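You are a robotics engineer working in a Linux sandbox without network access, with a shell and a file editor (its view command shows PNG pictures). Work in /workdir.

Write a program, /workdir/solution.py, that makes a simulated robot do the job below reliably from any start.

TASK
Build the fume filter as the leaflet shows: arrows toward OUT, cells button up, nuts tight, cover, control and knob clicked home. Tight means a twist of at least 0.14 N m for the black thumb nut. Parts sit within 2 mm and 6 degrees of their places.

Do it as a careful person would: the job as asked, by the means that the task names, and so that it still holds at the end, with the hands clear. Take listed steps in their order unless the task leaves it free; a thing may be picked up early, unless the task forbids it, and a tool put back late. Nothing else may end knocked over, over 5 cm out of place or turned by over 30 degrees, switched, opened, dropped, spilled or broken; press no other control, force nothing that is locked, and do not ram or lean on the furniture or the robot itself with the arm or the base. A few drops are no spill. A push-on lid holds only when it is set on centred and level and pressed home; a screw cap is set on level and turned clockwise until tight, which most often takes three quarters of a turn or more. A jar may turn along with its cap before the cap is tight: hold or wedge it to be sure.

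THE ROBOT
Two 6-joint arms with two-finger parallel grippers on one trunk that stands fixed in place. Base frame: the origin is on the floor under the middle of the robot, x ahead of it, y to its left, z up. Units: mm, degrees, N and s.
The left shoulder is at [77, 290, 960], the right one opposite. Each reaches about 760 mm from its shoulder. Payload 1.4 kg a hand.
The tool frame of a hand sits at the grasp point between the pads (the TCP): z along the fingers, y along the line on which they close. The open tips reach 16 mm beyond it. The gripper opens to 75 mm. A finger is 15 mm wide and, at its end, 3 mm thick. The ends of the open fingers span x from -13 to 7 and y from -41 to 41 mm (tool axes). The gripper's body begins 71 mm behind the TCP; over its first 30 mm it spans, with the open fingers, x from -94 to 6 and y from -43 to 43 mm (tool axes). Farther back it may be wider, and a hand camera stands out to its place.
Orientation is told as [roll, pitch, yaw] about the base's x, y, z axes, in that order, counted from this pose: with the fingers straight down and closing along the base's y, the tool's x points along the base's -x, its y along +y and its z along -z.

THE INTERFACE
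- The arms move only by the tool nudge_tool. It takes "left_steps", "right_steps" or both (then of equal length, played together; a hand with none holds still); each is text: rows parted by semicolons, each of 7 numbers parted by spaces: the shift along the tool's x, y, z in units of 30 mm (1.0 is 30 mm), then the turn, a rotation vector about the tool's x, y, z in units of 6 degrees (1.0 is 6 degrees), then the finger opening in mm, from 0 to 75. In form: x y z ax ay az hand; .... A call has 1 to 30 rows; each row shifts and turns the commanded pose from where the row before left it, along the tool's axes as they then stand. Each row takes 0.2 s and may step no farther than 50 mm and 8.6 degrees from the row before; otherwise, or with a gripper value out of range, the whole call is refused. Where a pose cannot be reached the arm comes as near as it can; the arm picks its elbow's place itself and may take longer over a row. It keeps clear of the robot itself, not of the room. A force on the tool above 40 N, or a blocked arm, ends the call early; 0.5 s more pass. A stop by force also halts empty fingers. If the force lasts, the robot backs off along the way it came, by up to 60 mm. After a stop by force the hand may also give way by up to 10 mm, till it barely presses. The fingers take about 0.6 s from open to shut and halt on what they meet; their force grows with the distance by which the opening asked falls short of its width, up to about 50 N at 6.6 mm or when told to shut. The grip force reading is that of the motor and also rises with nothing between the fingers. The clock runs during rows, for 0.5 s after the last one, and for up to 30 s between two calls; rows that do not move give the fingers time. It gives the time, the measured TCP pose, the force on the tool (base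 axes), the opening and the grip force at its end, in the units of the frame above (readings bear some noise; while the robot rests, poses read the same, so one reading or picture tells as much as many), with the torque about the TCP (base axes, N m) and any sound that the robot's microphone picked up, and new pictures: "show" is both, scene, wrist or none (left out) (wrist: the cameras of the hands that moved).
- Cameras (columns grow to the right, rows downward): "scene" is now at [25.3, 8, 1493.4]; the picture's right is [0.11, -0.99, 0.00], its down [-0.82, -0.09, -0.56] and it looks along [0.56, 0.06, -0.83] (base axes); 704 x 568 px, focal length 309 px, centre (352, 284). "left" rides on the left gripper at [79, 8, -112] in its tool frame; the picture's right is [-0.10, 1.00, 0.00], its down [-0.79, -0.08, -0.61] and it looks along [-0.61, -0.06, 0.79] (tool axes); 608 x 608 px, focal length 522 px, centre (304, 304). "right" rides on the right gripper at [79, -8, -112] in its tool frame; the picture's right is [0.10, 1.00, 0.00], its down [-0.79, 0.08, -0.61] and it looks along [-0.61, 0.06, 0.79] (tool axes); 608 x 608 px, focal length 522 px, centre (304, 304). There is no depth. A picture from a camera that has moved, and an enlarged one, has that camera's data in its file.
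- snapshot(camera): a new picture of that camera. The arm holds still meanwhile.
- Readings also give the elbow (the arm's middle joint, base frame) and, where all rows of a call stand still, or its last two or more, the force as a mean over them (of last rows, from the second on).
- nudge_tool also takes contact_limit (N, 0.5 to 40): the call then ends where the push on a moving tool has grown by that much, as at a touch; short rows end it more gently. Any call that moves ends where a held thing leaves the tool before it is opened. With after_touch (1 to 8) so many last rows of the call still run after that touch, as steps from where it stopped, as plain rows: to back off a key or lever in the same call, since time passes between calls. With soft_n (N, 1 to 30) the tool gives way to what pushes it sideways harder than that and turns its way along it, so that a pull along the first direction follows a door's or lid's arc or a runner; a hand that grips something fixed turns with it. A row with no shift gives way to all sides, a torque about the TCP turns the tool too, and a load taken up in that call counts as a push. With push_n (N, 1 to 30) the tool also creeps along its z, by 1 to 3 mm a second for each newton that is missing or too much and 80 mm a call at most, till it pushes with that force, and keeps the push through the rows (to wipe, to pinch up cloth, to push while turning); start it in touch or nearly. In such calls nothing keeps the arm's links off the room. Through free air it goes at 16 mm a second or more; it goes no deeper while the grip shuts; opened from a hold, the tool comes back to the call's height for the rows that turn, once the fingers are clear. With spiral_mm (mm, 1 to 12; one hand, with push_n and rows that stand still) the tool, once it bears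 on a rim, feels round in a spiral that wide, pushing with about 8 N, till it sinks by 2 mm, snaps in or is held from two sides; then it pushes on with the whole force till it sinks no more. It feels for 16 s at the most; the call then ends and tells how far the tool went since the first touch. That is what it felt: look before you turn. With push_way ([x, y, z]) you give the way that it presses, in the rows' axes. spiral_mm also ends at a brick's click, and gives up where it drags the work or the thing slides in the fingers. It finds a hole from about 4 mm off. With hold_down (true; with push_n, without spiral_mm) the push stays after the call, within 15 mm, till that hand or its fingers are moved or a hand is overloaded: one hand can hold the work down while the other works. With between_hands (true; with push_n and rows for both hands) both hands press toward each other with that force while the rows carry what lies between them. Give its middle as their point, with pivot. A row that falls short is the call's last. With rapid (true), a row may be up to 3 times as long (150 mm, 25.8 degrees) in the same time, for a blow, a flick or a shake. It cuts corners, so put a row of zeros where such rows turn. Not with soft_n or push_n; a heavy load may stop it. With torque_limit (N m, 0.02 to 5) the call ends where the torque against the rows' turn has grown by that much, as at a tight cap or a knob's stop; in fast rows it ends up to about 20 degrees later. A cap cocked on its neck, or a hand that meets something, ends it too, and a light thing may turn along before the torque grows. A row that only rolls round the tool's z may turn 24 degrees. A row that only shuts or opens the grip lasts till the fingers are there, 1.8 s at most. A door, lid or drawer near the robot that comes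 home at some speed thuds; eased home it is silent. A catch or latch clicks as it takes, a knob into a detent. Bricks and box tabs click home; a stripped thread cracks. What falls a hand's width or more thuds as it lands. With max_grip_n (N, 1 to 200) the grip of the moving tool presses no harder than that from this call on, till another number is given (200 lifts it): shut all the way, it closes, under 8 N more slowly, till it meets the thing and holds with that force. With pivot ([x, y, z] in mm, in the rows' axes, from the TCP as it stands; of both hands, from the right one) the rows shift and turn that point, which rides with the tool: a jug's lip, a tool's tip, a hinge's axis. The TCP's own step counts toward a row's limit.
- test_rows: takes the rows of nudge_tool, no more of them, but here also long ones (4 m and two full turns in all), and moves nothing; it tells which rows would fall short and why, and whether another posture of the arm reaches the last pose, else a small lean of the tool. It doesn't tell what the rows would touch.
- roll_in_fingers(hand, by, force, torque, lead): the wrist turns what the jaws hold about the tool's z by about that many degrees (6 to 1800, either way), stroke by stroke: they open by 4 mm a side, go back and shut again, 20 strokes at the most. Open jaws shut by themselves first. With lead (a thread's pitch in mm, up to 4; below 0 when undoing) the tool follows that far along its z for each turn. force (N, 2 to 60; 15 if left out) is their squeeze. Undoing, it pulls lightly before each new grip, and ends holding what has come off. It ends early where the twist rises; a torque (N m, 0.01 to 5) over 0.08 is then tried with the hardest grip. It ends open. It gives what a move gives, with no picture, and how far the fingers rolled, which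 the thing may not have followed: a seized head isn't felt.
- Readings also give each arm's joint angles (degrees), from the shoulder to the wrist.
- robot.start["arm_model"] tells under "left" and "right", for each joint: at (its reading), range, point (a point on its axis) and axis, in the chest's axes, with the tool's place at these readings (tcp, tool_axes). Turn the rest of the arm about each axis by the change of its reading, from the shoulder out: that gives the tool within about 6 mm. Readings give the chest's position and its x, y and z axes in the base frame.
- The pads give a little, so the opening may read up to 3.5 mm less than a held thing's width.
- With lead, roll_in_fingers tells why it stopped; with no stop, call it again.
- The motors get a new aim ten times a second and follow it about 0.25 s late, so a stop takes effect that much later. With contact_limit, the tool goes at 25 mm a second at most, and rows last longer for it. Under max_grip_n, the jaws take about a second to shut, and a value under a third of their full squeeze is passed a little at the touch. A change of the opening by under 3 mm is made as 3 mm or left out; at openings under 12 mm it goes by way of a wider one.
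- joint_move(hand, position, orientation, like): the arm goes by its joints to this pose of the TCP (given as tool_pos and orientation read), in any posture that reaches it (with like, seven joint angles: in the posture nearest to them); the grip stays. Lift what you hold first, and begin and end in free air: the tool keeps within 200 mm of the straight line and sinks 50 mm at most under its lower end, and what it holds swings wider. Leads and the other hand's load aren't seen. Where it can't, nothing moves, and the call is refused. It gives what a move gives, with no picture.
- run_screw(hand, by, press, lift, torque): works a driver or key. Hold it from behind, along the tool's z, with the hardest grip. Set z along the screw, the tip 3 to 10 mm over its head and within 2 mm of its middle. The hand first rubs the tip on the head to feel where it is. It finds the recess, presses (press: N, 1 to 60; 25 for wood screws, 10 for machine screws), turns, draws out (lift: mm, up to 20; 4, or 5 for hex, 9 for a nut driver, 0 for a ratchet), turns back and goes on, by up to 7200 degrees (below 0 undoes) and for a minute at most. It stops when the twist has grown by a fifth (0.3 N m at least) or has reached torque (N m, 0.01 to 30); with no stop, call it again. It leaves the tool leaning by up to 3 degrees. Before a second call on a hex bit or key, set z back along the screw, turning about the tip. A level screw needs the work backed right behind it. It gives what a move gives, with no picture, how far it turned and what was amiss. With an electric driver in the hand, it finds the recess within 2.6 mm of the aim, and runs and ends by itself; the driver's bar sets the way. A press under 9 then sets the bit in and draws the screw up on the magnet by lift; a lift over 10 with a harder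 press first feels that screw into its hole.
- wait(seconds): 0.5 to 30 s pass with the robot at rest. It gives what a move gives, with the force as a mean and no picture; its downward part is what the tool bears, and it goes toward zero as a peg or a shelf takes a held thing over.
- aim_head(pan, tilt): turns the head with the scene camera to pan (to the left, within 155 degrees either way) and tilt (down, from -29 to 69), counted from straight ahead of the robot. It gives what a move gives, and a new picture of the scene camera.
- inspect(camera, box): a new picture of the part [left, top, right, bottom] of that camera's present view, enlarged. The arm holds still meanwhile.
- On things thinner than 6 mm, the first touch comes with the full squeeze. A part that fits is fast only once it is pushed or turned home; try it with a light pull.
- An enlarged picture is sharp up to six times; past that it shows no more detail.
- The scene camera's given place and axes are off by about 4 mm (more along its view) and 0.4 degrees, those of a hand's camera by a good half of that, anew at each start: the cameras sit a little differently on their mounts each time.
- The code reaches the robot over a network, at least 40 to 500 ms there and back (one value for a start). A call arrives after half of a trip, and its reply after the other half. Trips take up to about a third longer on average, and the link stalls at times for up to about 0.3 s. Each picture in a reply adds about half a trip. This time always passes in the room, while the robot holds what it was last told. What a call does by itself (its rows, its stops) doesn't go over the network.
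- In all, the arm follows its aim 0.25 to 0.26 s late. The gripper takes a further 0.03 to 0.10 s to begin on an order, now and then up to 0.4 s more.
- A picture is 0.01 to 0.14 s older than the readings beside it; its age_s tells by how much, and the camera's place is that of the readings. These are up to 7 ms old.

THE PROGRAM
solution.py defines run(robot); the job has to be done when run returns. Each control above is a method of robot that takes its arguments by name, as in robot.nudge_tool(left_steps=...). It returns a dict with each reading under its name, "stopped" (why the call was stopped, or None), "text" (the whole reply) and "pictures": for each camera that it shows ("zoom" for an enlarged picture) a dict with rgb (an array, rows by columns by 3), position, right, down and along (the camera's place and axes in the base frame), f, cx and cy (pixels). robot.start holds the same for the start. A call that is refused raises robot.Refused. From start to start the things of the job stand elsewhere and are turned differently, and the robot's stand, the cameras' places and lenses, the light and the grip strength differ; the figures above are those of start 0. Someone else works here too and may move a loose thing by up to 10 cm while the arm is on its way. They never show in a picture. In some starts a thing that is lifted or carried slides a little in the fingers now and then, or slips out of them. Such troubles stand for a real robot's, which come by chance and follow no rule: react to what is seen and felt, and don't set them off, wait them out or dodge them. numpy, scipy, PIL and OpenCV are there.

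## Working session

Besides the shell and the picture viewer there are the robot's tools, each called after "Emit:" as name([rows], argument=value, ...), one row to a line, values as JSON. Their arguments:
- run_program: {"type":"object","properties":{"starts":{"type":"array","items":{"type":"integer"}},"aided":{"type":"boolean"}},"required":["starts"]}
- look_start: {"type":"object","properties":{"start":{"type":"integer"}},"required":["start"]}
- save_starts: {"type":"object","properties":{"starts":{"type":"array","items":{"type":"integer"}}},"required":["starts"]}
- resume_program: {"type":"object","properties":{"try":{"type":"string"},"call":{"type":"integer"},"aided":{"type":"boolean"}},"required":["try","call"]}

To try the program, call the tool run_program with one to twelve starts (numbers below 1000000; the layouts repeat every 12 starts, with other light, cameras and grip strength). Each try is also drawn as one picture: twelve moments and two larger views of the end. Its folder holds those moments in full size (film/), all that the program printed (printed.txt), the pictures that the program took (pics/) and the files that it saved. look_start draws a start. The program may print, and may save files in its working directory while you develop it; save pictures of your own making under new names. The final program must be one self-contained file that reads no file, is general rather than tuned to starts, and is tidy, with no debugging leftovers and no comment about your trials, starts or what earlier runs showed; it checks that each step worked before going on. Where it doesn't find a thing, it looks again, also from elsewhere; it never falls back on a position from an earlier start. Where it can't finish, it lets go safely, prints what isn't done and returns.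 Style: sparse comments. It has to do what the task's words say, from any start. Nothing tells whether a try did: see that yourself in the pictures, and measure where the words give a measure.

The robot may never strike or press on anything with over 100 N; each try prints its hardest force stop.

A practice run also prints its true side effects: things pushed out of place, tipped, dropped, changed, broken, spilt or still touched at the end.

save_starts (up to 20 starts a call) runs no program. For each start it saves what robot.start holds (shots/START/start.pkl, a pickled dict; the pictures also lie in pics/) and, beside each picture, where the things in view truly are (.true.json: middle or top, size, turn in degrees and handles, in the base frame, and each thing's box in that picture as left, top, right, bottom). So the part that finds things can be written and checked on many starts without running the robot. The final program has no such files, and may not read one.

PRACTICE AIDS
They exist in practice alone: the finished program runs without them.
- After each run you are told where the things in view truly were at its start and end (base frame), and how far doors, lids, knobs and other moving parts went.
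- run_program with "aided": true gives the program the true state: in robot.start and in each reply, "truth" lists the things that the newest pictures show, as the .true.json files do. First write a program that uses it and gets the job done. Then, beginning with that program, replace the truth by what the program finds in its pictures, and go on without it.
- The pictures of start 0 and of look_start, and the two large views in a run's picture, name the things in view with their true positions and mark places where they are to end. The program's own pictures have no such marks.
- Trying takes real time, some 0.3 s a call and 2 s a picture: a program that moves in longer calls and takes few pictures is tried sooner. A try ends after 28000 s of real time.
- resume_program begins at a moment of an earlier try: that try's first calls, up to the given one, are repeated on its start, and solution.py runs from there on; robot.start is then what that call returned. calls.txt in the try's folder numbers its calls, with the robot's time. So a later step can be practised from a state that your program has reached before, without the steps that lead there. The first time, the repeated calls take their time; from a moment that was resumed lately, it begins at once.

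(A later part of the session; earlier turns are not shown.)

```bash
cd /workdir; cat src/c_see.py src/d_find.py
```

```text
# ---------------------------------------------------------------- fitting outlines to pictures

def camera_frame(picture):
    u, _, vt = np.linalg.svd(np.array([picture['right'], picture['down'], picture['along']], float).T)
    return frame(u @ vt, picture['position'])


class View:
    def __init__(self, picture, camera):
        self.rgb, self.camera, self.f = picture['rgb'], camera, picture['f']
        self.centre = np.array([picture['cx'], picture['cy']]) - 0.5
        self.size = np.array(self.rgb.shape[1::-1])
        self.tone = cv2.GaussianBlur(np.log(self.rgb.astype(np.float32) + 15), (0, 0), 1.0)
        self.gx, self.gy = (cv2.Sobel(self.tone, -1, i, 1 - i) / 8 for i in (1, 0))
        self.noise = max(float(np.median(norm(self.gx[::3, ::3], axis=2))), 0.003)

    def project(self, P):
        d = apply(inv(self.camera.world), P)
        return self.centre + self.f * d[..., :2] / np.maximum(d[..., 2:], 1), d[..., 2]

    def on_level(self, u, z):
        C = self.camera.world
        u = np.asarray(u, float)
        ray = np.concatenate([(u - self.centre) / self.f, np.ones(u.shape[:-1] + (1,))], -1) @ C[:3, :3].T
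        return C[:3, 3] + ray * (z - C[2, 3]) / np.minimum(ray[..., 2:], -0.02)

    def inside(self, u, margin=4):
        return ((u > margin) & (u < self.size - 1 - margin)).all(-1)

    def contour(self, node, others):
        """The edge samples of node that this view should show."""
        W, eye = node.world, self.camera.world[:3, 3]
        E = node.shape.edges
        look = apply(inv(W), eye) - E[:, :3]
        a, b = (look * E[:, 6:9]).sum(1) > 0, (look * E[:, 9:12]).sum(1) > 0
        E = E[(a != b) | (a & (E[:, 12] > 0))]
        u, depth = self.project(apply(W, E[:, :3]))
        E = E[self.inside(u) & (depth > 20)]
        for other in [node] + [o for o in others if o is not node]:
            if len(E):
                A = inv(other.world)
                grow = -0.2 if other is node else other.grow
                E = E[~other.shape.hides(apply(A, eye), apply(A @ W, E[:, :3]), grow)]
        return E

    def normals(self, node, E):
        W = node.world
        P = apply(W, E[:, :3])
        u, depth = self.project(P)
        t = self.project(P + 0.01 * E[:, 3:6] @ W[:3, :3].T)[0] - u
        t /= norm(t, axis=1, keepdims=True) + 1e-12
        return P, u, np.c_[-t[:, 1], t[:, 0]], depth

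    def match(self, u, n, spread):
        """For each sample the offset along n to the likeliest picture edge, and its weight."""
        reach = int(min(2.5 * spread.max() + 2, 45))
        s = np.arange(-reach, reach + 1, dtype=np.float32)
        at = (u[:, None] + n[:, None] * s[:, None]).astype(np.float32)
        gx, gy = (cv2.remap(g, at, None, cv2.INTER_LINEAR) for g in (self.gx, self.gy))
        nx, ny = (n[:, k, None, None].astype(np.float32) for k in (0, 1))
        across, along = norm(gx * nx + gy * ny, axis=2), norm(gy * nx - gx * ny, axis=2)
        a, b, c = across[:, :-2], across[:, 1:-1], across[:, 2:]
        peak = (b > a) & (b >= c)
        where = s[1:-1] + np.where(peak, (a - c) / (2 * np.minimum(a - 2 * b + c, -1e-9)), 0)
        power = np.maximum(b - 1.5 * along[:, 1:-1], 0) / (3 * self.noise)
        w = peak * power ** 2 / (1 + power ** 2) * np.minimum(power / 5, 1) ** 0.3
        w = w * np.exp(-0.5 * (where / spread[:, None]) ** 2)
        total = (w * w).sum(1)
        return (w * w * where).sum(1) / (total + 1e-12), w.max(1)

    def support(self, node, others, slack=0.45):
        """The share of the node's expected edges that the picture shows, and their number."""
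        E = self.contour(node, others)
        if not len(E):
            return 0.0, 0
        _, u, n, depth = self.normals(node, E)
        return float(self.match(u, n, np.maximum(slack * self.f / depth, 1.0))[1].mean()), len(E)

    def best_shift(self, u, n, reach):
        """The shift in pixels that lays the samples on the most edges of their direction."""
        k = max(1, int(reach / 12))
        J = np.dstack([(self.gx ** 2).sum(2), (self.gx * self.gy).sum(2), (self.gy ** 2).sum(2)])
        power = J[..., 0] + J[..., 2]
        J = np.dstack([J[..., 0] - J[..., 2], 2 * J[..., 1]]) / (power + (5 * self.noise) ** 2)[..., None]
        J = cv2.GaussianBlur(J, (0, 0), max(k * 0.8, 1.0))
        g = np.arange(-(reach // k) * k, reach + 1, k)
        X = np.clip(u[:, 0, None, None] + g + 0.5, 0, self.size[0] - 1).astype(int)
        Y = np.clip(u[:, 1, None, None] + g[:, None] + 0.5, 0, self.size[1] - 1).astype(int)
        way = np.c_[n[:, 0] ** 2 - n[:, 1] ** 2, 2 * n[:, 0] * n[:, 1]]
        score = (np.maximum(np.einsum('nyxc,nc->nyx', J[Y, X], way), 0) ** 1.5).mean(0)
        score *= 1 - 0.15 * (g ** 2 + g[:, None] ** 2) / reach ** 2
        y, x = np.unravel_index(score.argmax(), score.shape)
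        return np.array([g[x], g[y]], float), float(score.max())


def fit(views, seen, free, others, spreads, prior=None):
    """Moves the free nodes (node: six sigmas or a covariance) till the edges of the seen ones lie on the
    pictures. Spreads are the search widths of the rounds, in mm. Returns each free node's covariance."""
    nodes = list(free)
    prior = {n: n.T for n in nodes} | (prior or {})
    stiff = block_diag(*(np.linalg.inv(c if np.ndim(c) == 2 else np.diag(np.square(c))) for c in free.values()))
    for k, spread in enumerate(spreads):
        if k % 3 == 0:
            samples = [(v, s, v.contour(s, others)) for v in views for s in seen]
        H = stiff.copy()
        g = stiff @ np.concatenate([offset(n.T, prior[n]) for n in nodes])
        for v, s, E in samples:
            if len(E) < 3:
                continue
            P, u, n, depth = v.normals(s, E)
            scale = v.f / depth
            r, w = v.match(u, n, np.maximum(spread * scale, 0.8))
            w = w / (0.4 ** 2 + (0.15 * scale) ** 2 + (0.6 * spread * scale) ** 2)
            G = scale[:, None] * np.c_[n, -(n * (u - v.centre)).sum(1) / v.f] @ v.camera.world[:3, :3].T
            J = np.zeros((len(E), len(g)))
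            for sign, chain in ((1, s.chain()), (-1, v.camera.chain())):
                for node in set(chain) & set(nodes):
                    A = node.parent.world[:3, :3] if node.parent else np.eye(3)
                    i = 6 * nodes.index(node)
                    J[:, i:i + 6] += sign * np.c_[G @ A, DEG * np.cross(P - node.world[:3, 3], G) @ A]
            H += J.T @ (J * w[:, None])
            g += J.T @ (w * r)
        for node, x in zip(nodes, np.linalg.solve(H, g).reshape(-1, 6)):
            node.T = moved(node.T, x)
    C = np.linalg.inv(H)
    return {n: C[6 * i:6 * i + 6, 6 * i:6 * i + 6] for i, n in enumerate(nodes)}


# ---------------------------------------------------------------- finding parts

# log(red / green), log(blue / green) and the range of log brightness, all against the table's
PAINTS = {'grey': (0.17, -0.22, -0.5, 0.9), 'slate': (0.10, -0.08, -2.0, -0.1), 'black': (0.16, -0.15, -2.5, -0.15),
          'navy': (0.01, 0.14, -1.5, -0.1), 'blue': (-0.28, 0.35, -1.8, 0.3), 'green': (-0.50, -0.72, -1.8, 0.4),
          'teal': (-0.87, -0.19, -1.8, 0.5), 'red': (1.25, -0.23, -1.8, 0.5), 'orange': (0.87, -1.0, -1.8, 0.6),
          'yellow': (0.38, -1.55, -1.5, 0.8), 'purple': (0.45, 0.42, -1.5, 0.6)}
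ON_TABLE = (1.5, 1.5, 0.05, 0.1, 0.1, 2.0)


def silhouette(view, shape, T, mask, corner=(0, 0)):
    for s in shape.solids:
        u, depth = view.project(apply(T, s.corners))
        if (depth > 5).sum() > 2:
            hull = cv2.convexHull(np.clip((u[depth > 5] - corner) * 8, -1e5, 1e5).round().astype(np.int32))
            cv2.fillConvexPoly(mask, hull, 1, shift=3)
    return mask


def covered(view, nodes):
    mask = np.zeros(view.rgb.shape[:2], np.uint8)
    for node in nodes:
        silhouette(view, node.shape, node.world, mask)
    return mask


def swell(mask, by):
    return cv2.dilate(mask.astype(np.uint8), cv2.getStructuringElement(cv2.MORPH_ELLIPSE, (2 * by + 1,) * 2))


def rests(kind, toppled):
    """The ways in which a kind can lie on the table, as turns from upright."""
    ways = [np.eye(4)]
    if toppled and kind is not BASE:
        ways.append(turn(1, 90))
        if kind in (COVER, CONTROL):
            ways.append(turn(0, 90))
        if kind is HOOD:
            ways = [np.eye(4), turn(0, 166), turn(0, 46), turn(1, 90)]
    return ways


class Finder:
    """Tells the table from the parts in one view, and looks for parts of a kind."""

    def __init__(self, view, level, arms):
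        self.view, self.level, self.arms = view, level, arms
        tone = np.log(cv2.GaussianBlur(view.rgb.astype(np.float32), (0, 0), 1.0) + 8)
        hue = np.dstack([tone[..., 0] - tone[..., 1], tone[..., 2] - tone[..., 1], tone.mean(2)])
        self.blind = swell(covered(view, arms), 6) > 0
        ground = view.on_level(np.dstack(np.indices(self.blind.shape)[::-1]), level)
        near = (abs(ground[..., 0] - 530) < 200) & (abs(ground[..., 1]) < 420) & ~self.blind
        sample = hue[near] if near.sum() > 2000 else hue.reshape(-1, 3)
        self.hue = hue - np.median(sample, axis=0)
        self.table = np.exp(-(norm(self.hue[..., :2], axis=2) / 0.085) ** 4) * (self.hue[..., 2] > -1.3)
        self.table[self.blind] = 0
        self.bare = self.table * np.clip((self.hue[..., 2] + 0.7) / 0.4, 0.25, 1)

    def paint(self, name):
        a, b, dark, bright = PAINTS[name]
        strong = np.hypot(a, b) > 0.4
        start = np.array(PAINTS['grey'][:2]) * (name != 'blue') if strong else np.zeros(2)
        way, d = np.array([a, b]) - start, self.hue[..., :2] - start
        t = np.clip(d @ way / (way @ way), 0.45 if strong else 0.85, 1.5 if strong else 1.3)
        width = 0.05 + 0.17 * t * norm(way)
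        like = np.exp(-(norm(d - t[..., None] * way, axis=2) / width) ** 4)
        lit = (self.hue[..., 2] > dark) & (self.hue[..., 2] < bright)
        return (like * lit * (1 - self.bare) * ~self.blind).astype(np.float32)

    def merit(self, part, paint, known):
        """How well the view bears out a part at its pose; 0 where it speaks against it."""
        eye = self.view.camera.world[:3, 3]
        others = [k for k in known if k is not part]
        nearer = [k for k in others if norm(k.world[:3, 3] - eye) < norm(part.world[:3, 3] - eye)]
        body = covered(self.view, [part])
        shown = (body > 0) & ~self.blind & (covered(self.view, nearer) == 0)
        rim = (swell(body, 5) > swell(body, 2)) & ~self.blind & (swell(covered(self.view, others), 2) == 0)
        if shown.sum() < max(0.3 * body.sum(), 20) or not rim.any():
            return 0.0
        edges, _ = self.view.support(part, others + self.arms, 1.0)
        own, bare, spill = paint[shown].mean(), self.bare[shown].mean(), paint[rim].mean()
        if own < 0.12 or bare > 0.3 or spill > 0.45 or edges < 0.3 or self.table[rim].mean() < 0.15:
            return 0.0
        return max(edges + 0.5 * min(own, 0.6) - 1.5 * bare - spill + 0.2 * self.table[rim].mean(), 0.0)

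    def guesses(self, kind, paint, known, toppled):
        view = self.view
        taken = swell(covered(view, known), 1) > 0
        fresh = paint * ~taken
        gain = (fresh + 0.25 * (1 - self.table - fresh) * ~(taken | self.blind) - self.bare).astype(np.float32)
        blobs = cv2.morphologyEx((fresh > 0.5).astype(np.uint8), cv2.MORPH_OPEN, np.ones((2, 2), np.uint8))
        _, _, stats, centres = cv2.connectedComponentsWithStats(swell(blobs, 2))
        found = []
        for (left, top, w, h, area), centre in zip(stats[1:], centres[1:]):
            x, y, _ = view.on_level(centre, self.level + kind.size[2] / 2)
            scale = view.f / view.project(np.array([x, y, self.level]))[1]
            least = np.prod(np.sort(kind.size)[:2]) * scale ** 2
            if not (200 < x < 860 and abs(y) < 620 and 0.25 * least < area < 60 * least):
                continue
            if self.table[max(top - 4, 0):top + h + 4, max(left - 4, 0):left + w + 4].mean() < 0.08:
                continue
            pad = int(kind.shape.radius * scale * 1.3) + 8
            region = [cv2.copyMakeBorder(m, *[2 * pad] * 4, cv2.BORDER_CONSTANT)
                      [top:top + h + 4 * pad, left:left + w + 4 * pad] for m in (gain, fresh)]
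            for k, rest in enumerate(rests(kind, toppled)):
                span = 1 if kind.is_round and k == 0 else 360 if kind in (BASE, CONTROL, HOOD) else 180
                trials = []
                for yaw in range(0, span, 10):
                    T = resting(kind, turn(2, yaw) @ rest, x, y, self.level)
                    at = view.project(T[:3, 3])[0]
                    body = silhouette(view, kind.shape, T, np.zeros((2 * pad + 1,) * 2, np.uint8), at - pad)
                    score = sum(sign * cv2.matchTemplate(m, t.astype(np.float32), cv2.TM_CCORR) for sign, m, t in
                                ((1, region[0], body), (-0.7, region[1], swell(body, 4) - swell(body, 1))))
                    _, best, _, (u, v) = cv2.minMaxLoc(score)
                    T[:3, 3] = view.on_level((left + u - pad, top + v - pad), T[2, 3])
                    trials.append((best / body.sum() * body.sum() ** 0.3, T))
                value = np.array([t[0] for t in trials])
                found += [trials[i] for i in np.argsort(-value)
                          if value[i] > 0 and value[i] >= max(value[i - 1], value[(i + 1) % len(value)])][:4]
        return [T for _, T in sorted(found, key=lambda t: -t[0])[:10]]

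    def find(self, kind, known, toppled):
        """The best part of this kind that is not among the known ones, or None."""
        paint = self.paint(kind.colour)
        best, mark = None, 0.45
        for T in self.guesses(kind, paint, known, toppled):
            part = Part(kind, T)
            fit([self.view], [part], {part: (4, 4, 0.05, 0.1, 0.1, 8)}, known + self.arms, (3, 2, 2, 1.5, 1, 0.7))
            clash = any(k.shape.distance(apply(inv(k.world), T[None, :3, 3]))[0] < 0 for k in known)
            merit = 0 if clash else self.merit(part, paint, known)
            if merit > mark:
                best, mark = part, merit
        if best:
            best.merit = mark
        return best
```

```bash
cd /workdir; cat src/e_arm.py
```

```text
# ---------------------------------------------------------------- the arms

DOWN = np.diag([-1.0, 1.0, -1.0, 1.0])
TOOL = DOWN @ shift(44, 0, 166.3)
LIMITS = np.array([[-70, -30, 30, -80, 12, -112], [95, 100, 150, 84, 168, 112]])
TIP = 16
SAG, PLAY = np.array([0, 0.35, -0.2, 0.1, 0, 0]), np.array([0.4, 1.4, 0.65, 0.65, 0.7, 0.6])
STIFFNESS = np.array([80, 80, 80, 10, 10, 10]) * 1000 * DEG ** 2
# joint zeros, tool mount, stand, sag of the joints that bear weight, and what holds only near the last look
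ERRORS = np.r_[[1.5] * 6, [2.0] * 3, [0.5] * 3, [6.0] * 3, [0.5] * 3, [1.5] * 4, [1.2] * 3, [0.3] * 3]


def finger_shape(s):
    cuts = ((TIP, -6, 3), (-13, -28, 7.5), (-34, -52, 16), (-44, -66, 20), (-65, -66, 20))
    return Shape([Solid([(x, s * y, z) for z, back, t in piece for x in (back, 7) for y in (0, t)], step=3)
                  for piece in (cuts[:2], cuts[1:])])


def finger_outline(s):
    inner = [(4.5, 0, 15), (-4.9, 0, 15), (-11.5, 0, 8.2), (-20.4, 0, -2.8), (-27, 0, -13.8)]
    outer = [(6.5, s * y, z) for y, z in ((2, 15.2), (3.4, 8.2), (5.3, -2.8), (7.2, -12.8), (14.3, -29.8))]
    shape = finger_shape(s)
    shape.solids = []
    shape.edges = np.vstack([stroke(a, b, -UP, -UP, step=1.5) for line in (inner, outer)
                             for a, b in zip(line, line[1:])])
    return shape


FINGERS = [finger_shape(s) for s in (1, -1)]
PALM = Shape([block(101, 116, -85, -65, -43.5, step=6), block(68, 68, -200, -85, -44, step=6)])
CAMERA = Shape([block(44, 44, -32, -1, step=5)])


def links(sign, q):
    T, out = shift(60, 300 * sign, 960), []
    for step, axis, a in (((0, 0, 0), 2, -sign * q[0]), ((20, 0, 0), 1, q[1]), ((0, 0, 264), 1, q[2] - 90),
                          ((245, 0, 60), 1, q[3] - 90), ((0, 0, -74), 0, sign * (q[4] - 90)),
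                          ((0, 0, 0), 2, sign * q[5])):
        T = T @ shift(*step) @ turn(axis, a)
        out.append(T)
    return out


def forward(sign, q):
    return links(sign, q)[-1] @ TOOL


def backward(sign, T):
    """Joint angles for a tool pose, with the elbow stretched where it is out of reach."""
    W = T @ inv(TOOL)
    w = W[:3, 3] - (60, 300 * sign, 960)
    swing = bearing(w)
    M = turn(2, -swing) @ W
    pitch = np.arctan2(M[0, 2], M[2, 2])
    x, z = np.hypot(*w[:2]) - 20 + 74 * np.sin(pitch), w[2] + 74 * np.cos(pitch)
    fore = np.hypot(245, 60)
    bend = np.arccos(np.clip((x * x + z * z - 264 ** 2 - fore ** 2) / (2 * 264 * fore), -1, 1))
    shoulder = np.arctan2(x, z) - np.arctan2(fore * np.sin(bend), 264 + fore * np.cos(bend))
    elbow = bend + np.arctan2(60, 245)
    return np.array([-sign * swing * DEG, shoulder, elbow, pitch + np.pi - shoulder - elbow,
                     np.pi / 2 - sign * np.arcsin(np.clip(M[1, 2], -1, 1)),
                     sign * np.arctan2(M[1, 0], M[1, 1])]) / DEG


def jacobian(sign, q, point):
    """Shift of the point (mm) and turn (degrees) for a degree of each joint."""
    frames = links(sign, q)
    axes = np.array([s * T[:3, k] for T, k, s in zip(frames, (2, 1, 1, 1, 0, 2), (-sign, 1, 1, 1, sign, sign))])
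    return np.r_[DEG * np.cross(axes, point - np.array([T[:3, 3] for T in frames])).T, axes.T]


def within(q, margin=0):
    return ((q > LIMITS[0] + margin) & (q < LIMITS[1] - margin)).all()


class Arm:
    """Poses given to an arm are true ones: it learns how its readings err and how its joints lag."""

    def __init__(self, robot, side):
        self.robot, self.side, self.sign = robot, side, 1 if side == 'left' else -1
        self.hand = Node(np.eye(4), None, PALM, 2)
        self.fingers = [Node(np.eye(4), self.hand, shape, 1) for shape in FINGERS]
        self.error, self.doubt, self.last_look = np.zeros(len(ERRORS)), np.diag(ERRORS ** 2), np.zeros(6)
        self.landings = [(np.zeros(6), np.zeros(6))] * 4
        self.load, self.held, self.origin, self.anchor = None, 0, None, None
        self.force, self.sounds, self.parked = 200, '', False
        self.read(robot.start)
        self.aim, self.opening = self.reading, min(self.gap, 75)
        self.mount = inv(self.reading) @ camera_frame(robot.start['pictures'][side])
        self.camera = Node(self.mount, self.hand, CAMERA)

    # what the readings mean

    def read(self, reply):
        self.reply, self.gap = reply, reply[self.side + '_opening']
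        R = Rotation.from_euler('xyz', reply[self.side + '_orientation'], degrees=True).as_matrix()
        self.stand_at(frame(R, reply[self.side + '_tool_pos']) @ DOWN)
        for s, finger in zip((1, -1), self.fingers):
            finger.T = shift(0, s * self.gap / 2, 0)

    def stand_at(self, reading):
        self.reading, self.q = reading, backward(self.sign, reading)
        self.hand.T = self.pose(self.q)

    def nearness(self, q):
        return np.exp(-(norm(q - self.last_look) / 40) ** 2)

    def error_map(self, q, near):
        T = forward(self.sign, q)
        J = jacobian(self.sign, q, T[:3, 3])
        stand = np.eye(6)
        stand[:3, 3:] = DEG * np.cross(np.eye(3), T[:3, 3] - (450, 0, 800)).T
        weight = -jacobian(self.sign, q, apply(T, (-30, 0, -110)))[2] / (DEG * np.array([1, 400, 250, 100, 100, 1]))
        return np.c_[J, np.kron(np.eye(2), T[:3, :3]), stand, (J * weight)[:, 1:5], near * np.eye(6)]

    def misreading(self, q):
        return self.error_map(q, self.nearness(q)) @ self.error

    def pose(self, q):
        return moved(forward(self.sign, q), self.misreading(q))

    def joints(self, T, rounds=2):
        q = backward(self.sign, T)
        for _ in range(rounds):
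            q = backward(self.sign, moved(T, -self.misreading(q)))
        return q

    def expect(self):
        """The covariance of the hand's pose before a look from here."""
        keep = np.r_[np.ones(len(ERRORS) - 6), [0.97 * self.nearness(self.q)] * 6]
        self.error, self.last_look = self.error * keep, self.q
        self.doubt = self.doubt * np.outer(keep, keep) + np.diag((1 - keep ** 2) * ERRORS ** 2)
        self.hand.T = self.pose(self.q)
        H = self.error_map(self.q, 1)
        return H @ self.doubt @ H.T

    def learn(self, covariance):
        """Takes the hand's pose as a look has just measured it."""
        H = self.error_map(self.q, 1)
        S = H @ self.doubt @ H.T
        gain = self.doubt @ H.T @ np.linalg.inv(S)
        self.error = self.error + gain @ (offset(self.reading, self.hand.T) - H @ self.error)
        self.doubt = self.doubt - gain @ (S - covariance) @ gain.T

    def view(self, around=None, width=0):
        """A picture of the hand camera; enlarged, if a point and a width in mm are given."""
        if around is None:
            picture = self.robot.snapshot(camera=self.side)['pictures'][self.side]
            self.wide = View(picture, self.camera)
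        else:
            u, depth = self.wide.project(around)
            half = np.clip(width / 2 * self.wide.f / depth, 55, 300)
            u = np.clip(u, half, self.wide.size - half)
            picture = self.robot.inspect(camera=self.side, box=np.r_[u - half, u + half].tolist())['pictures']['zoom']
        self.stand_at(camera_frame(picture) @ inv(self.mount))
        return self.wide if around is None else View(picture, self.camera)

    def wake(self):
        """Measures how the camera sits on the hand."""
        self.relax()
        self.grip(75)
        picture = self.call('nudge_tool', show='wrist', **{self.side + '_steps': '0 0 0 0 0 0 75'})['pictures'][self.side]
        self.mount = self.camera.T = told = inv(self.reading) @ camera_frame(picture)
        view = View(picture, self.camera)
        edges = [Node(f.T, self.hand, finger_outline(s)) for s, f in zip((1, -1), self.fingers)]
        samples = [view.normals(e, view.contour(e, [])) for e in edges]
        miss, _ = view.best_shift(np.vstack([s[1] for s in samples]), np.vstack([s[2] for s in samples]), 28)
        self.camera.T = told @ shift(*(-miss * 140 / view.f), 0)
        fit([view], edges, {self.camera: [2] * 3 + [0.2] * 3}, [], (1.5, 1.5, 1, 0.7, 0.5, 0.4), {self.camera: told})

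    # the hand's room

    def body(self, T=None, opening=None):
        """The hand's pieces; at another pose and opening, if given."""
        if T is None:
            return self.fingers + [self.hand]
        return [Node(T @ shift(0, s * opening / 2, 0), shape=f) for s, f in zip((1, -1), FINGERS)] + [
            Node(T, shape=PALM), Node(T @ self.camera.T, shape=CAMERA)]

    def lowest(self, T):
        pieces = self.body(T, self.gap) + ([Node(T @ self.load.T, shape=self.load.shape)] if self.load else [])
        return min(apply(n.T, n.shape.corners)[:, 2].min() for n in pieces)

    def leaning(self, T, elbow=34):
        """Joint angles for T, with the hand leant outward as far as the reach demands."""
        q = self.joints(T)
        T = moved(T, -self.misreading(q))
        axis = np.r_[0, 0, 0, -links(self.sign, q)[0][:3, 1]]
        low, high = 0, 45
        while (q[2] < elbow or q[3] > LIMITS[1, 3] or low) and high - low > 0.02:
            q = backward(self.sign, moved(T, axis * (lean := (low + high) / 2)))
            low, high = (lean, high) if q[2] < elbow or q[3] > LIMITS[1, 3] else (max(low, 1e-6), lean)
        return q

    # moving

    def call(self, name, **arguments):
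        reply = getattr(self.robot, name)(**arguments)
        self.read(reply)
        self.sounds += str(reply.get('heard', ''))
        if reply['stopped'] or name == 'joint_move':
            self.aim = self.reading
        return reply

    def send(self, aims, **options):
        """Plays commanded poses as rows."""
        rows, last = [], self.aim
        for T in aims:
            x = offset(last, T)
            n = int(max(norm(x[:3]) / 45, norm(x[3:]) / 8)) + 1
            for k in range(n):
                A = moved(last, x * k / n)[:3, :3]
                rows.append((moved(last, x * (k + 1) / n), np.r_[x[:3] @ A / 30, x[3:] @ A / 6] / n))
            last = T
        for i in range(0, len(rows), 30):
            text = '; '.join(' '.join(f'{v:.5f}' for v in (*row, self.opening)) for _, row in rows[i:i + 30])
            self.aim = rows[i:i + 30][-1][0]
            if stop := self.call('nudge_tool', **{self.side + '_steps': text}, **options)['stopped']:
                raise Changed(stop)

    def lag(self, q, way):
        """Where the joints come to rest beside their command, after moving that way."""
        weights = np.array([np.exp(-(norm(q - at) / 25) ** 2) + 0.04 for at, _ in self.landings])
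        return SAG - way * PLAY + weights @ np.array([miss for _, miss in self.landings]) / weights.sum()

    def leads(self, start, path, way, pace=5):
        """Commands that take the joints from start along the path; they jump the play where a joint turns back."""
        aims = []
        for q in path:
            step = q - start
            if (turned := np.sign(step) * (abs(step) > 0.06)).tolist() != way.tolist():
                way = turned
                aims.append(start - self.lag(start, way))
            n = int(abs(step).max() / pace) + 1
            aims += [start + step * (k + 1) / n - self.lag(q, way) for k in range(n)]
            start = q
        return aims

    def follow(self, aims, **options):
        self.send([forward(self.sign, q) for q in aims + aims[-1:] * 2], **options)

    def glide(self, path, pace=5, **options):
        self.follow(self.leads(self.q, path, np.full(6, np.nan), pace), **options)

    def line(self, T, pace=8, **options):
        start, elbow = self.hand.T, min(self.q[2] - 0.5, self.joints(T)[2] - 0.5, 34)
        x = offset(start, T)
        n = int(max(norm(x[:3]) / pace, norm(x[3:]) / 4)) + 1
        self.glide([self.leaning(moved(start, x * (k + 1) / n), max(elbow, 26)) for k in range(n)], **options)

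    def rise(self, h):
        self.line(raised(self.hand.T, h), 12)

    def travel(self, T, floor, near=0):
        """Goes over to T with nothing of the hand or its load lower than floor on the way."""
        def aloft(A):
            return raised(A, max(floor - self.lowest(A), 0))

        if (h := floor - self.lowest(self.hand.T)) > 4:
            self.rise(h)
        self.relax()
        start, end = self.q, self.leaning(aloft(T))
        n = int(abs(end - start).max() / 14) + 1
        if abs(end - start).max() > near:
            self.glide([self.leaning(aloft(self.pose(start + (end - start) * (k + 1) / n))) for k in range(n)], 7)

    def come_down(self, T, drop):
        """Comes straight down on T. Each joint first takes up its play, so that it lands the same each time."""
        n = int(np.ceil(drop / 8))
        elbow = np.clip(self.joints(T)[2] - 3, 26, 34)
        path = np.array([self.leaning(raised(T, drop * k / n), elbow) for k in range(n, -1, -1)])
        way = np.array([-1, 1, 1 if path[-1, 2] > path[-2, 2] else -1, -1, -1, -1])
        start = path[0] - 2 * way
        aims = self.leads(self.q, [start], np.zeros(6)) + [q - self.lag(path[-1], way) for q in (start, *path)]
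        self.follow(aims)
        self.landings.append((self.q, np.clip(self.q - aims[-1] - SAG + way * PLAY, -1.5, 1.5)))

    def sink(self, h):
        """Carries a descent on by h, with the joints lagging as they do now."""
        n = int(abs(h) / 8) + 1
        lead = backward(self.sign, self.aim) - self.q
        self.follow([self.joints(raised(self.hand.T, -h * (k + 1) / n)) + lead for k in range(n)])

    def sink_to(self, z, slack):
        """Sinks to that height, pressing only lightly on what is in the way. Tells whether it got there."""
        short = 0
        while (h := self.hand.T[2, 3] - z) > slack and short < 7:
            step = min(h + min(short, 3), 14)
            self.sink(step)
            short += max(self.hand.T[2, 3] - z - h + step, 0.3)
        return h <= slack

    def pressing(self, q, force):
        """How far the command has to lie beside q for the fingertips to press straight down."""
        return -force * jacobian(self.sign, q, apply(forward(self.sign, q), (0, 0, TIP)))[2] / STIFFNESS

    def bear(self, q, point, force):
        """Presses straight down at the point, from the joint angles q."""
        lead = -force * jacobian(self.sign, q, point - self.hand.T[:3, 3] + self.reading[:3, 3])[2] / STIFFNESS
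        start, end = backward(self.sign, self.aim), q + lead - SAG + PLAY * np.tanh(lead)
        self.follow([start + (end - start) * k / 3 for k in (1, 2, 3)])

    def upright(self, centre, roll):
        """The hand pointing straight down, rolled against the way that the arm stretches."""
        return shift(*centre) @ turn(2, bearing(centre - (60, 300 * self.sign, 0)) + roll) @ DOWN

    def roll(self):
        return wrap(bearing(self.hand.T[:3, 0]) - bearing(self.upright(self.hand.T[:3, 3], 0)[:3, 0]))

    def twist(self, centre, to, step, force=0, **options):
        """Rolls the upright hand about its TCP, pressing down on the way."""
        rolls = np.linspace(self.roll(), to, int(abs(to - self.roll()) / step) + 2)[1:]
        aims = self.leads(self.q, [self.joints(self.upright(centre, a)) for a in rolls], np.full(6, np.nan), 9)
        self.follow([q + self.pressing(q, force) for q in aims[:1] + aims] + aims[-1:], **options)

    def torque(self, readings):
        """The clockwise twist that the hand gives, with the wrist's own friction."""
        return np.mean([self.call('wait', seconds=0.5)[self.side + '_ft_torque'][2] for _ in range(readings)])

    def wring(self, torque):
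        """Rolls clockwise by small steps till the twist is reached. Returns the greatest twist."""
        centre, start, most = self.hand.T[:3, 3] - 4 * UP, self.roll(), 0
        for roll in np.arange(start, max(start - 36, -112), -3):
            q = self.joints(self.upright(centre, roll))
            self.follow([q - SAG + self.pressing(q, 18)])
            most = max(most, self.torque(4))
            dbg.say('  wring', roll, most, self.q[5], self.gap)  #D
            if most > torque:
                break
        self.relax()
        return most

    def seek(self, width, force=8):
        """Feels round for the hole that the load belongs in."""
        self.call('nudge_tool', push_n=force, spiral_mm=width, push_way=(-self.hand.T[2, :3]).tolist(),
                  **{self.side + '_steps': f'0 0 0 0 0 0 {self.opening}'})
        self.relax()

    def relax(self):
        """Brings the command into line with the readings."""
        self.call('joint_move', hand=self.side, position=self.reply[self.side + '_tool_pos'],
                  orientation=self.reply[self.side + '_orientation'])

    def grip(self, opening, force=None):
        self.opening = float(np.clip(opening, 0, 75))
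        self.force = force or self.force
        self.send([self.aim], max_grip_n=self.force)
        self.send([self.aim] * 2)

    def park(self, floor):
        self.travel(shift(250, 80 + 420 * self.sign, 960) @ turn(2, 10 + 20 * self.sign) @ DOWN, floor)
        self.parked = True
```

```bash
cd /workdir; cat src/f_bench.py src/g_plan.py
```

```text
# ---------------------------------------------------------------- knowing the bench

KIT = (BASE, HOOD, COVER, PLEATED, DUST, CARBON, CARBON, KNOB, CELL, CELL, RING, RING, CONTROL, FAN,
       GRILLE, GRILLE, NUT, NUT)
GRID = np.dstack(np.meshgrid(np.arange(200, 900, 5.0), np.arange(-620, 620, 5.0), indexing='ij'))
# how freely a fit may shift (mm) and turn (degrees) a part
SEATED, GUIDED = (0.4, 0.4, 0.3, 0.4, 0.4, 0.6), (0.15, 0.15, 3, 0.5, 0.5, 0.5)
ASKEW, HELD = (2, 2, 4, 3, 3, 3), (1.5, 0.3, 1.5, 0.7, 2.5, 0.7)


class Bench:
    """Keeps track of where every part is."""

    def __init__(self, robot):
        self.robot = robot
        self.arms = [Arm(robot, side) for side in ('left', 'right')]
        self.parts, self.base, self.room, self.stale = [], None, None, False
        self.level = robot.start['chest position'][2] - 220

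    @property
    def floor(self):
        return self.level + 100

    def loose(self, kind=None):
        return [p for p in self.parts if p.parent is None and p is not self.base and kind in (None, p.kind)]

    def overview(self):
        """The bench as the head sees it, joined from two enlarged pictures."""
        whole = self.robot.snapshot(camera='scene')['pictures']['scene']
        view = View(whole, Node(camera_frame(whole)))
        (_, bottom), (_, top), (middle, _) = view.project(np.array(
            [(240, 0, self.level), (820, 0, self.level + 50), (450, 30, self.level)]))[0]
        width = (bottom - top) * view.size[0] / view.size[1]
        a, b = (self.robot.inspect(camera='scene', box=[float(v) for v in (left, top, left + width, bottom)])
                ['pictures']['zoom'] for left in (middle - width, middle))
        return View({**a, 'rgb': np.hstack([a['rgb'], b['rgb']])}, Node(camera_frame(a)))

    def survey(self):
        for arm in self.arms:
            arm.park(self.floor)
        if self.base is None:
            self.robot.aim_head(pan=0, tilt=54)
        view = self.overview()
        hands = [n for arm in self.arms for n in arm.body() + [arm.camera]]
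        finder = Finder(view, self.level, hands)
        if self.base is None:
            self.base = finder.find(BASE, [], False)
            if self.base is None:
                raise Failed('the base is not to be seen')
            fit([view], [self.base], {self.base: (15, 15, 15, 0.05, 0.05, 2)}, hands, (1.5, 1, 1, 0.7, 0.7, 0.5))
            finder.level = self.level = self.base.T[2, 3]
            self.parts = [self.base]
        else:
            self.follow_base(finder)
        self.recheck(finder)
        self.search(finder)
        self.stale = False
        if self.room is None:
            self.map_table(finder)
        dbg.survey(self, view)  #D

    def follow_base(self, finder):
        """Finds the base again, with all that is built on it."""
        view, base, start = finder.view, self.base, self.base.T
        built = [p for p in self.parts if base in p.chain()]
        others, results = built + finder.arms, []
        for yaw, reach in [(0, 4)] + [(a, 48) for a in range(-24, 25, 4)] + [(None, 4)]:
            if yaw is None and not (found := finder.find(BASE, [], False)):
                break
            base.T = found.T if yaw is None else start @ turn(2, yaw)
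            u, n = (np.vstack([view.normals(p, view.contour(p, others))[k] for p in built])[::2] for k in (1, 2))
            middle = view.project(base.T[:3, 3])[0] + view.best_shift(u, n, reach)[0]
            base.T = frame(base.T[:3, :3], view.on_level(middle, self.level))
            fit([view], built, {base: (5, 5, 0.05, 0.05, 0.05, 4)}, others, (3, 2, 1.5, 1, 0.7, 0.7))
            shares, counts = np.array([view.support(p, others, 1.0) for p in built]).T
            results.append((shares @ counts / (counts.sum() + 1), base.T))
            dbg.say('  base?', yaw, results[-1][0], offset(start, base.T)) if yaw == 0 else None  #D
            if results[0][0] > 0.6:
                break
        base.T = max(results, key=lambda r: r[0])[1]

    def recheck(self, finder):
        """Forgets the loose parts that are gone from their places."""
        for part in self.loose():
            trial = Part(part.kind, part.T)
            others = [p for p in self.parts if p is not part]
            fit([finder.view], [trial], {trial: (3, 3, 0.05, 0.1, 0.1, 3)}, others + finder.arms, (2, 1.5, 1, 0.7))
            if finder.merit(trial, finder.paint(part.kind.colour), others) < 0.55:
                self.parts.remove(part)
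            elif norm(offset(part.T, trial.T)) > 4:
                part.T = trial.T

    def missing(self):
        kinds = list(KIT)
        for part in self.parts:
            kinds.remove(part.kind)
        return kinds

    def search(self, finder):
        for toppled in (False, True):
            for kind in self.missing():
                if part := finder.find(kind, self.parts, toppled):
                    self.parts.append(part)

    def map_table(self, finder):
        """For each point of the grid, how far it is from the table's edge and from things that are not parts."""
        u, _ = finder.view.project(np.dstack([GRID, np.full(GRID.shape[:2], self.level)]))
        top = (finder.table > 0.5) | (swell(covered(finder.view, self.parts), 6) > 0)
        top = cv2.remap(top.astype(np.uint8), u.astype(np.float32), None, cv2.INTER_NEAREST)
        self.room = 5 * cv2.distanceTransform(cv2.medianBlur(top, 3), cv2.DIST_L2, 5)

    def room_at(self, P):
        i, j = np.clip((P[..., :2] - GRID[0, 0]) / 5 + 0.5, 0, np.array(self.room.shape) - 1).astype(int).T
        return self.room[i, j]

    # looking with a hand

    def align(self, view, arm, seen, others, reach, rolls):
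        """Turns the hand's pose about its camera till the parts lie roughly on their pictures."""
        C, back, trials = arm.camera.world, inv(arm.camera.T), []
        edges = [(p, view.contour(p, others)) for p in seen]
        for roll in rolls:
            arm.hand.T = C @ turn(2, roll) @ back
            u, n = (np.vstack([view.normals(p, E)[k] for p, E in edges]) for k in (1, 2))
            some = slice(None, None, len(u) // 400 + 1)
            miss, score = view.best_shift(u[some], n[some], reach)
            miss = miss / view.f / DEG
            trials.append((score, C @ turn(2, roll) @ turn(0, miss[1]) @ turn(1, -miss[0]) @ back))
        arm.hand.T = max(trials, key=lambda t: t[0])[1]

    def freedom(self, part, arm):
        if part is arm.load:
            return HELD
        return SEATED if part.seat is not None else ASKEW if part.parent else (2.5, 2.5, 0.05, 0.05, 0.05, 2.5)

    def best_of(self, view, part, guesses, freedom, others):
        """Fits the part from each guess and keeps the pose that the picture bears out best."""
        results = []
        for part.T in guesses:
            fit([view], [part], {part: freedom}, others, (3, 2, 1.5, 1, 0.7, 0.5))
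            share, count = view.support(part, others)
            results.append((share * count / (count + 8), part.T))
        part.T = max(results, key=lambda r: r[0])[1]

    def sits(self, view, part, seat, others):
        """Whether the picture shows the part down in its seat. The part is left as it is seen."""
        parent, found = part.parent, part.world
        part.attach(self.base)
        self.best_of(view, part, [raised(seat, h) for h in (0, 3, 6, 10, 15, 20)], GUIDED, others)
        share, miss = view.support(part, others)[0], offset(seat, part.T)
        dbg.say('   sits', share, miss)  #D
        if share < 0.4:
            self.best_of(view, part, [inv(self.base.world) @ found, part.T], ASKEW, others)
        part.attach(parent)
        return share >= 0.4 and norm(miss[:3]) < 1.8 and norm(miss[3:5]) < 4

    def look(self, arm, target, around=None):
        """Measures the hand, its load and the parts in view against each other."""
        view, load = arm.view(), arm.load
        doubt = arm.expect()
        others = self.parts + arm.body()
        seen = [p for p in self.parts if p in (target, load) or len(view.contour(p, others)) > 10
                and view.project(p.world[:3, 3])[0][1] < 0.72 * view.size[1]]
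        prior = {n: n.T for n in seen + [arm.hand]} | {p: p.seat for p in seen if p.seat is not None}
        if load:
            self.best_of(view, load, [arm.anchor], HELD, others)
            if view.support(load, others)[0] < 0.6:
                slides = itertools.product((0, -7, 7), (0,), (0, -8, 8, 16), (0,), (0, -12, 12, -25, 25), (0,))
                self.best_of(view, load, [moved(arm.anchor, np.array(x)) for x in slides], HELD, others)
            if norm(offset(arm.anchor, load.T)) > 4:
                arm.anchor = load.T
            prior[load] = arm.anchor
        unsure = bool(np.trace(doubt[3:, 3:]) > 1.5)
        if fixed := [p for p in seen if p is not load]:
            self.align(view, arm, fixed, others, *((72, (-4, -2, 0, 2, 4)) if unsure else (36, (-2, 0, 2))))
        free = {arm.hand: doubt} | {p: self.freedom(p, arm) for p in seen}
        C = fit([view], seen, free, others, (4, 3, 3) * unsure + (2.5, 2, 1.5, 1, 0.7, 0.5), prior)
        support = {p: view.support(p, others) for p in seen}
        dbg.look(self, arm, [view], seen, others, support, prior)  #D
        for part, (share, count) in support.items():
            if part in (target, load):
                gone = share < 0.35
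            else:
                gone = share < 0.2 and count > 30 and not part.vouched
                self.stale, part.vouched = self.stale or gone, part.vouched or gone
            if gone and (load is None or part in (target, load, self.base)):
                for node, T in prior.items():
                    node.T = T
                raise Changed(f'the {part.kind.name} is not where it was')
        arm.learn(C[arm.hand])
        if around is not None:
            view = arm.view(around, 100)
            before = {n: n.T for n in seen + [arm.hand]}  #D
            C = fit([view], seen, C, others, (0.6, 0.4, 0.3))
            dbg.look(self, arm, [view], seen, others, {target: view.support(target, others)}, before)  #D
            arm.learn(C[arm.hand])
        for part in set(seen) & set(self.loose()) - {target}:
            if support[part][0] < 0.7 or support[part][1] < 30 or norm(part.T[:3, 3] - target.world[:3, 3]) > 150:
                part.T = prior[part]
        return view
# ---------------------------------------------------------------- choosing grips and places

LEANS = (0, 10, 20, 30, 36, 41, 45, 49, 53)


class Grasp:
    """T is the hand's pose in the part's frame."""

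    def __init__(self, T, width, cost):
        self.T, self.width, self.cost = T, width, cost


def grasps(part):
    """The ways to take a part from above as it lies."""
    kind, axes = part.kind, np.eye(3)
    k = abs(part.world[2, :3]).argmax()
    up = axes[k] * np.sign(part.world[2, k])
    spins = kind is BASE or kind.is_round and k == 2
    middle, half = kind.handle
    ways = [turn(2, a)[:3, 0] for a in range(0, 360, 15)] if spins else [s * a for a in axes for s in (1, -1)]
    bite = kind.bite if k == 2 or kind in PANELS and k == 1 else min(2 * half[k] - 1.5, half[k] + 6, 16)
    for across in (w for w in ways if abs(w @ up) < 0.5):
        along = np.cross(up, across)
        width, length = (2 * half[0], 0) if spins else (2 * abs(across) @ half, abs(along) @ half)
        slides = (0, 0.5, -0.5, 1, -1) if length > 16 else (0,)
        for lean, sign, slide in itertools.product(LEANS, (1, -1), slides) if width < 62 else ():
            if lean or sign > 0:
                R = frame(np.c_[along, across, -up]) @ turn(1, sign * lean)
                low = (apply(R, [(-6, 0, TIP), (7, 0, TIP)]) @ up).min()
                side = slide * (length - 7) - apply(R, (0, 0, TIP - 5)) @ along
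                R[:3, 3] = middle + along * side + up * (half[k] - bite - low)
                yield Grasp(R, width, lean / 12 + abs(slide) + 2 * (k == 2 and width > 40))


def gap(a, b, within=25.0):
    """About how far two placed shapes are apart."""
    T = inv(b.world) @ a.world
    if norm(apply(T, a.shape.mid) - b.shape.mid) > a.shape.radius + b.shape.radius + within:
        return within
    return min(b.shape.distance(apply(T, a.shape.edges[::2, :3]), within).min(),
               a.shape.distance(apply(inv(T), b.shape.edges[::2, :3]), within).min())


def strain(arm, T, lift=40):
    """The cost of a hand's pose that is come down on from lift above; None if it is out of reach."""
    if T[2, 2] > -0.57 or not within(arm.joints(T, 0), -6):
        return None
    q, above = arm.joints(T), arm.joints(raised(T, lift))
    if not (within(q) and within(above)):
        return None
    return (q[5] / 70) ** 2 + ((q[4] - 90) / 35) ** 2 + (max(0, 65 - above[2]) / 16) ** 2 + max(0, above[3] - 76) / 5


class Planner(Bench):
    def clearance(self, arm, T, opening, parts, within=12.0):
        """The least room round the hand at T. The palm and the camera are given 8 mm more than the fingers."""
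        least = within
        for piece, spare in zip(arm.body(T, opening), (0, 0, 8, 8)):
            for part in parts:
                least = min(least, gap(piece, part, within + spare) - spare)
            if spare:
                least = min(least, apply(piece.T, piece.shape.corners)[:, 2].min() - self.level - spare)
        return least

    def take_cost(self, arm, part, T, grasp):
        """What it costs to take or leave the part at T with this grasp, and the opening to do it with."""
        hand = T @ grasp.T
        cost = strain(arm, hand)
        if cost is None or self.clearance(arm, hand, grasp.width + 12, [Node(T, shape=part.shape)]) < 1:
            return None
        others = [p for p in self.parts if p is not part]
        options = [(min(self.clearance(arm, hand, opening, others), (opening - grasp.width) / 2 + 2), opening)
                   for opening in {min(grasp.width + spare, 75) for spare in (9, 18)}]
        room, opening = max(options)
        return (cost + 14 / room - 1.2, opening) if room > 2.5 else None

    def seat_cost(self, arm, part, step, grasp):
        """The cheapest of the part's right poses on the base for this grasp: cost, seat, height of letting go."""
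        if part.kind in PANELS and grasp.width > 40:
            return None
        others = [p for p in self.parts if p is not part]
        spins = range(0, 360, 15) if part.kind.is_round else (0,)
        options = []
        for seat in (step.seat @ turn(2, a) @ twin for a in spins for twin in part.kind.twins):
            hand = self.base.world @ seat @ grasp.T
            if hand[2, 2] < -np.cos(step.lean * DEG) and (cost := strain(arm, hand, step.entry + 30)) is not None:
                options.append((cost, seat, hand))
        best = None
        for cost, seat, hand in sorted(options, key=lambda o: o[0]):
            if best and cost >= best[0]:
                break
            for lift in np.arange(0, step.drop + 0.1, 1.5):
                room = self.clearance(arm, raised(hand, lift), grasp.width + 6, others, 8)
                if room > 1.4:
                    total = cost + 6 / room - 0.75 * (lift == 0) - 3 * (lift > 0)
                    best = min(best or (np.inf,), (max(total, cost), seat, lift), key=lambda o: o[0])
                    break
        return best

    def takes(self, part, T):
        """Arms and grasps that reach the part at T, cheapest first by what is quickly told."""
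        stand_in = Part(part.kind, T)
        options = [(g.cost + cost, arm, g) for g in grasps(stand_in) for arm in self.arms
                   if (cost := strain(arm, T @ g.T)) is not None]
        return sorted(options, key=lambda o: o[0])

    def direct(self, part, T, step):
        """The best way to bring the part from T to its seat in one grip, or None."""
        best = None
        for rough, arm, grasp in self.takes(part, T):
            if best and rough >= best.cost - 0.5:
                break
            if (take := self.take_cost(arm, part, T, grasp)) and (put := self.seat_cost(arm, part, step, grasp)):
                cost = grasp.cost + take[0] + put[0]
                if best is None or cost < best.cost:
                    best = SimpleNamespace(cost=cost, arm=arm, grasp=grasp, opening=take[1], seat=put[1], lift=put[2])
        return best

    def spots(self, part, avoid=()):
        """Free places on the table near the robot, the best first."""
        P = GRID[::3, ::3].reshape(-1, 2)
        P = np.c_[P, np.full(len(P), self.level + 5)]
        radius = norm(part.kind.size[:2]) / 2
        room = self.room_at(P) - 25
        for other in [p for p in self.parts if p is not part] + list(avoid):
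            room = np.minimum(room, other.shape.distance(apply(inv(other.world), P), 150.0))
        room -= radius
        far = np.hypot(P[:, 0] - 60, abs(P[:, 1]) - 300)
        cost = norm(P - part.world[:3, 3], axis=1) / 150 + abs(far - 380) / 60 - np.minimum(room, 45) / 12
        chosen = []
        for k in np.argsort(cost):
            if room[k] > 12 and -370 < P[k, 1] < 480 and all(norm(P[k] - c) > 60 for c in chosen):
                chosen.append(P[k])
        return chosen[:10]

    def places(self, part, avoid=()):
        """Ranked poses in which the part could lie on the free places."""
        return [(0.3 * k, resting(part.kind, turn(2, yaw) @ levelled(part.world), x, y, self.level))
                for k, (x, y, _) in enumerate(self.spots(part, avoid)) for yaw in range(0, 360, 30)]

    def detour(self, part, step, avoid=()):
        """The best way to set the part down elsewhere: so that it can be seated from there, if a step is given."""
        places = self.places(part, avoid)
        onward, best, tried = {}, None, 0
        for rough, arm, grasp in self.takes(part, part.world):
            if best and (rough >= best.cost - 2 or tried > 5):
                break
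            if not (take := self.take_cost(arm, part, part.world, grasp)):
                continue
            tried += 1
            options = [(grasp.cost + take[0] + rank + cost, k) for k, (rank, T) in enumerate(places)
                       if (cost := strain(arm, T @ grasp.T)) is not None]
            for cost, k in sorted(options)[:25]:
                if best and cost >= best.cost - 2:
                    break
                T = places[k][1]
                if put := self.take_cost(arm, part, T, grasp):
                    if step and k not in onward:
                        onward[k] = getattr(self.direct(part, T, step), 'cost', np.inf)
                    cost += onward.get(k, 2)
                    if cost < (best.cost if best else np.inf):
                        best = SimpleNamespace(cost=cost, arm=arm, grasp=grasp, opening=take[1], T=T, release=put[1])
        return best

    def obstacles(self, part):
        """The fewest loose parts that keep a hand from this one, and the room which that hand needs."""
        fixed = [p for p in self.parts if p not in self.loose() and p is not part]
        options = []
        for rough, arm, grasp in self.takes(part, part.world)[:40]:
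            hand = part.world @ grasp.T
            if self.clearance(arm, hand, grasp.width + 12, fixed) > 3:
                found = [p for p in self.loose() if p is not part
                         and self.clearance(arm, hand, grasp.width + 12, [p]) < 5]
                if found:
                    options.append((rough + 4 * len(found), found, arm.body(hand, grasp.width + 12)))
        return min(options, key=lambda o: o[0])[1:] if options else ([], [])
```

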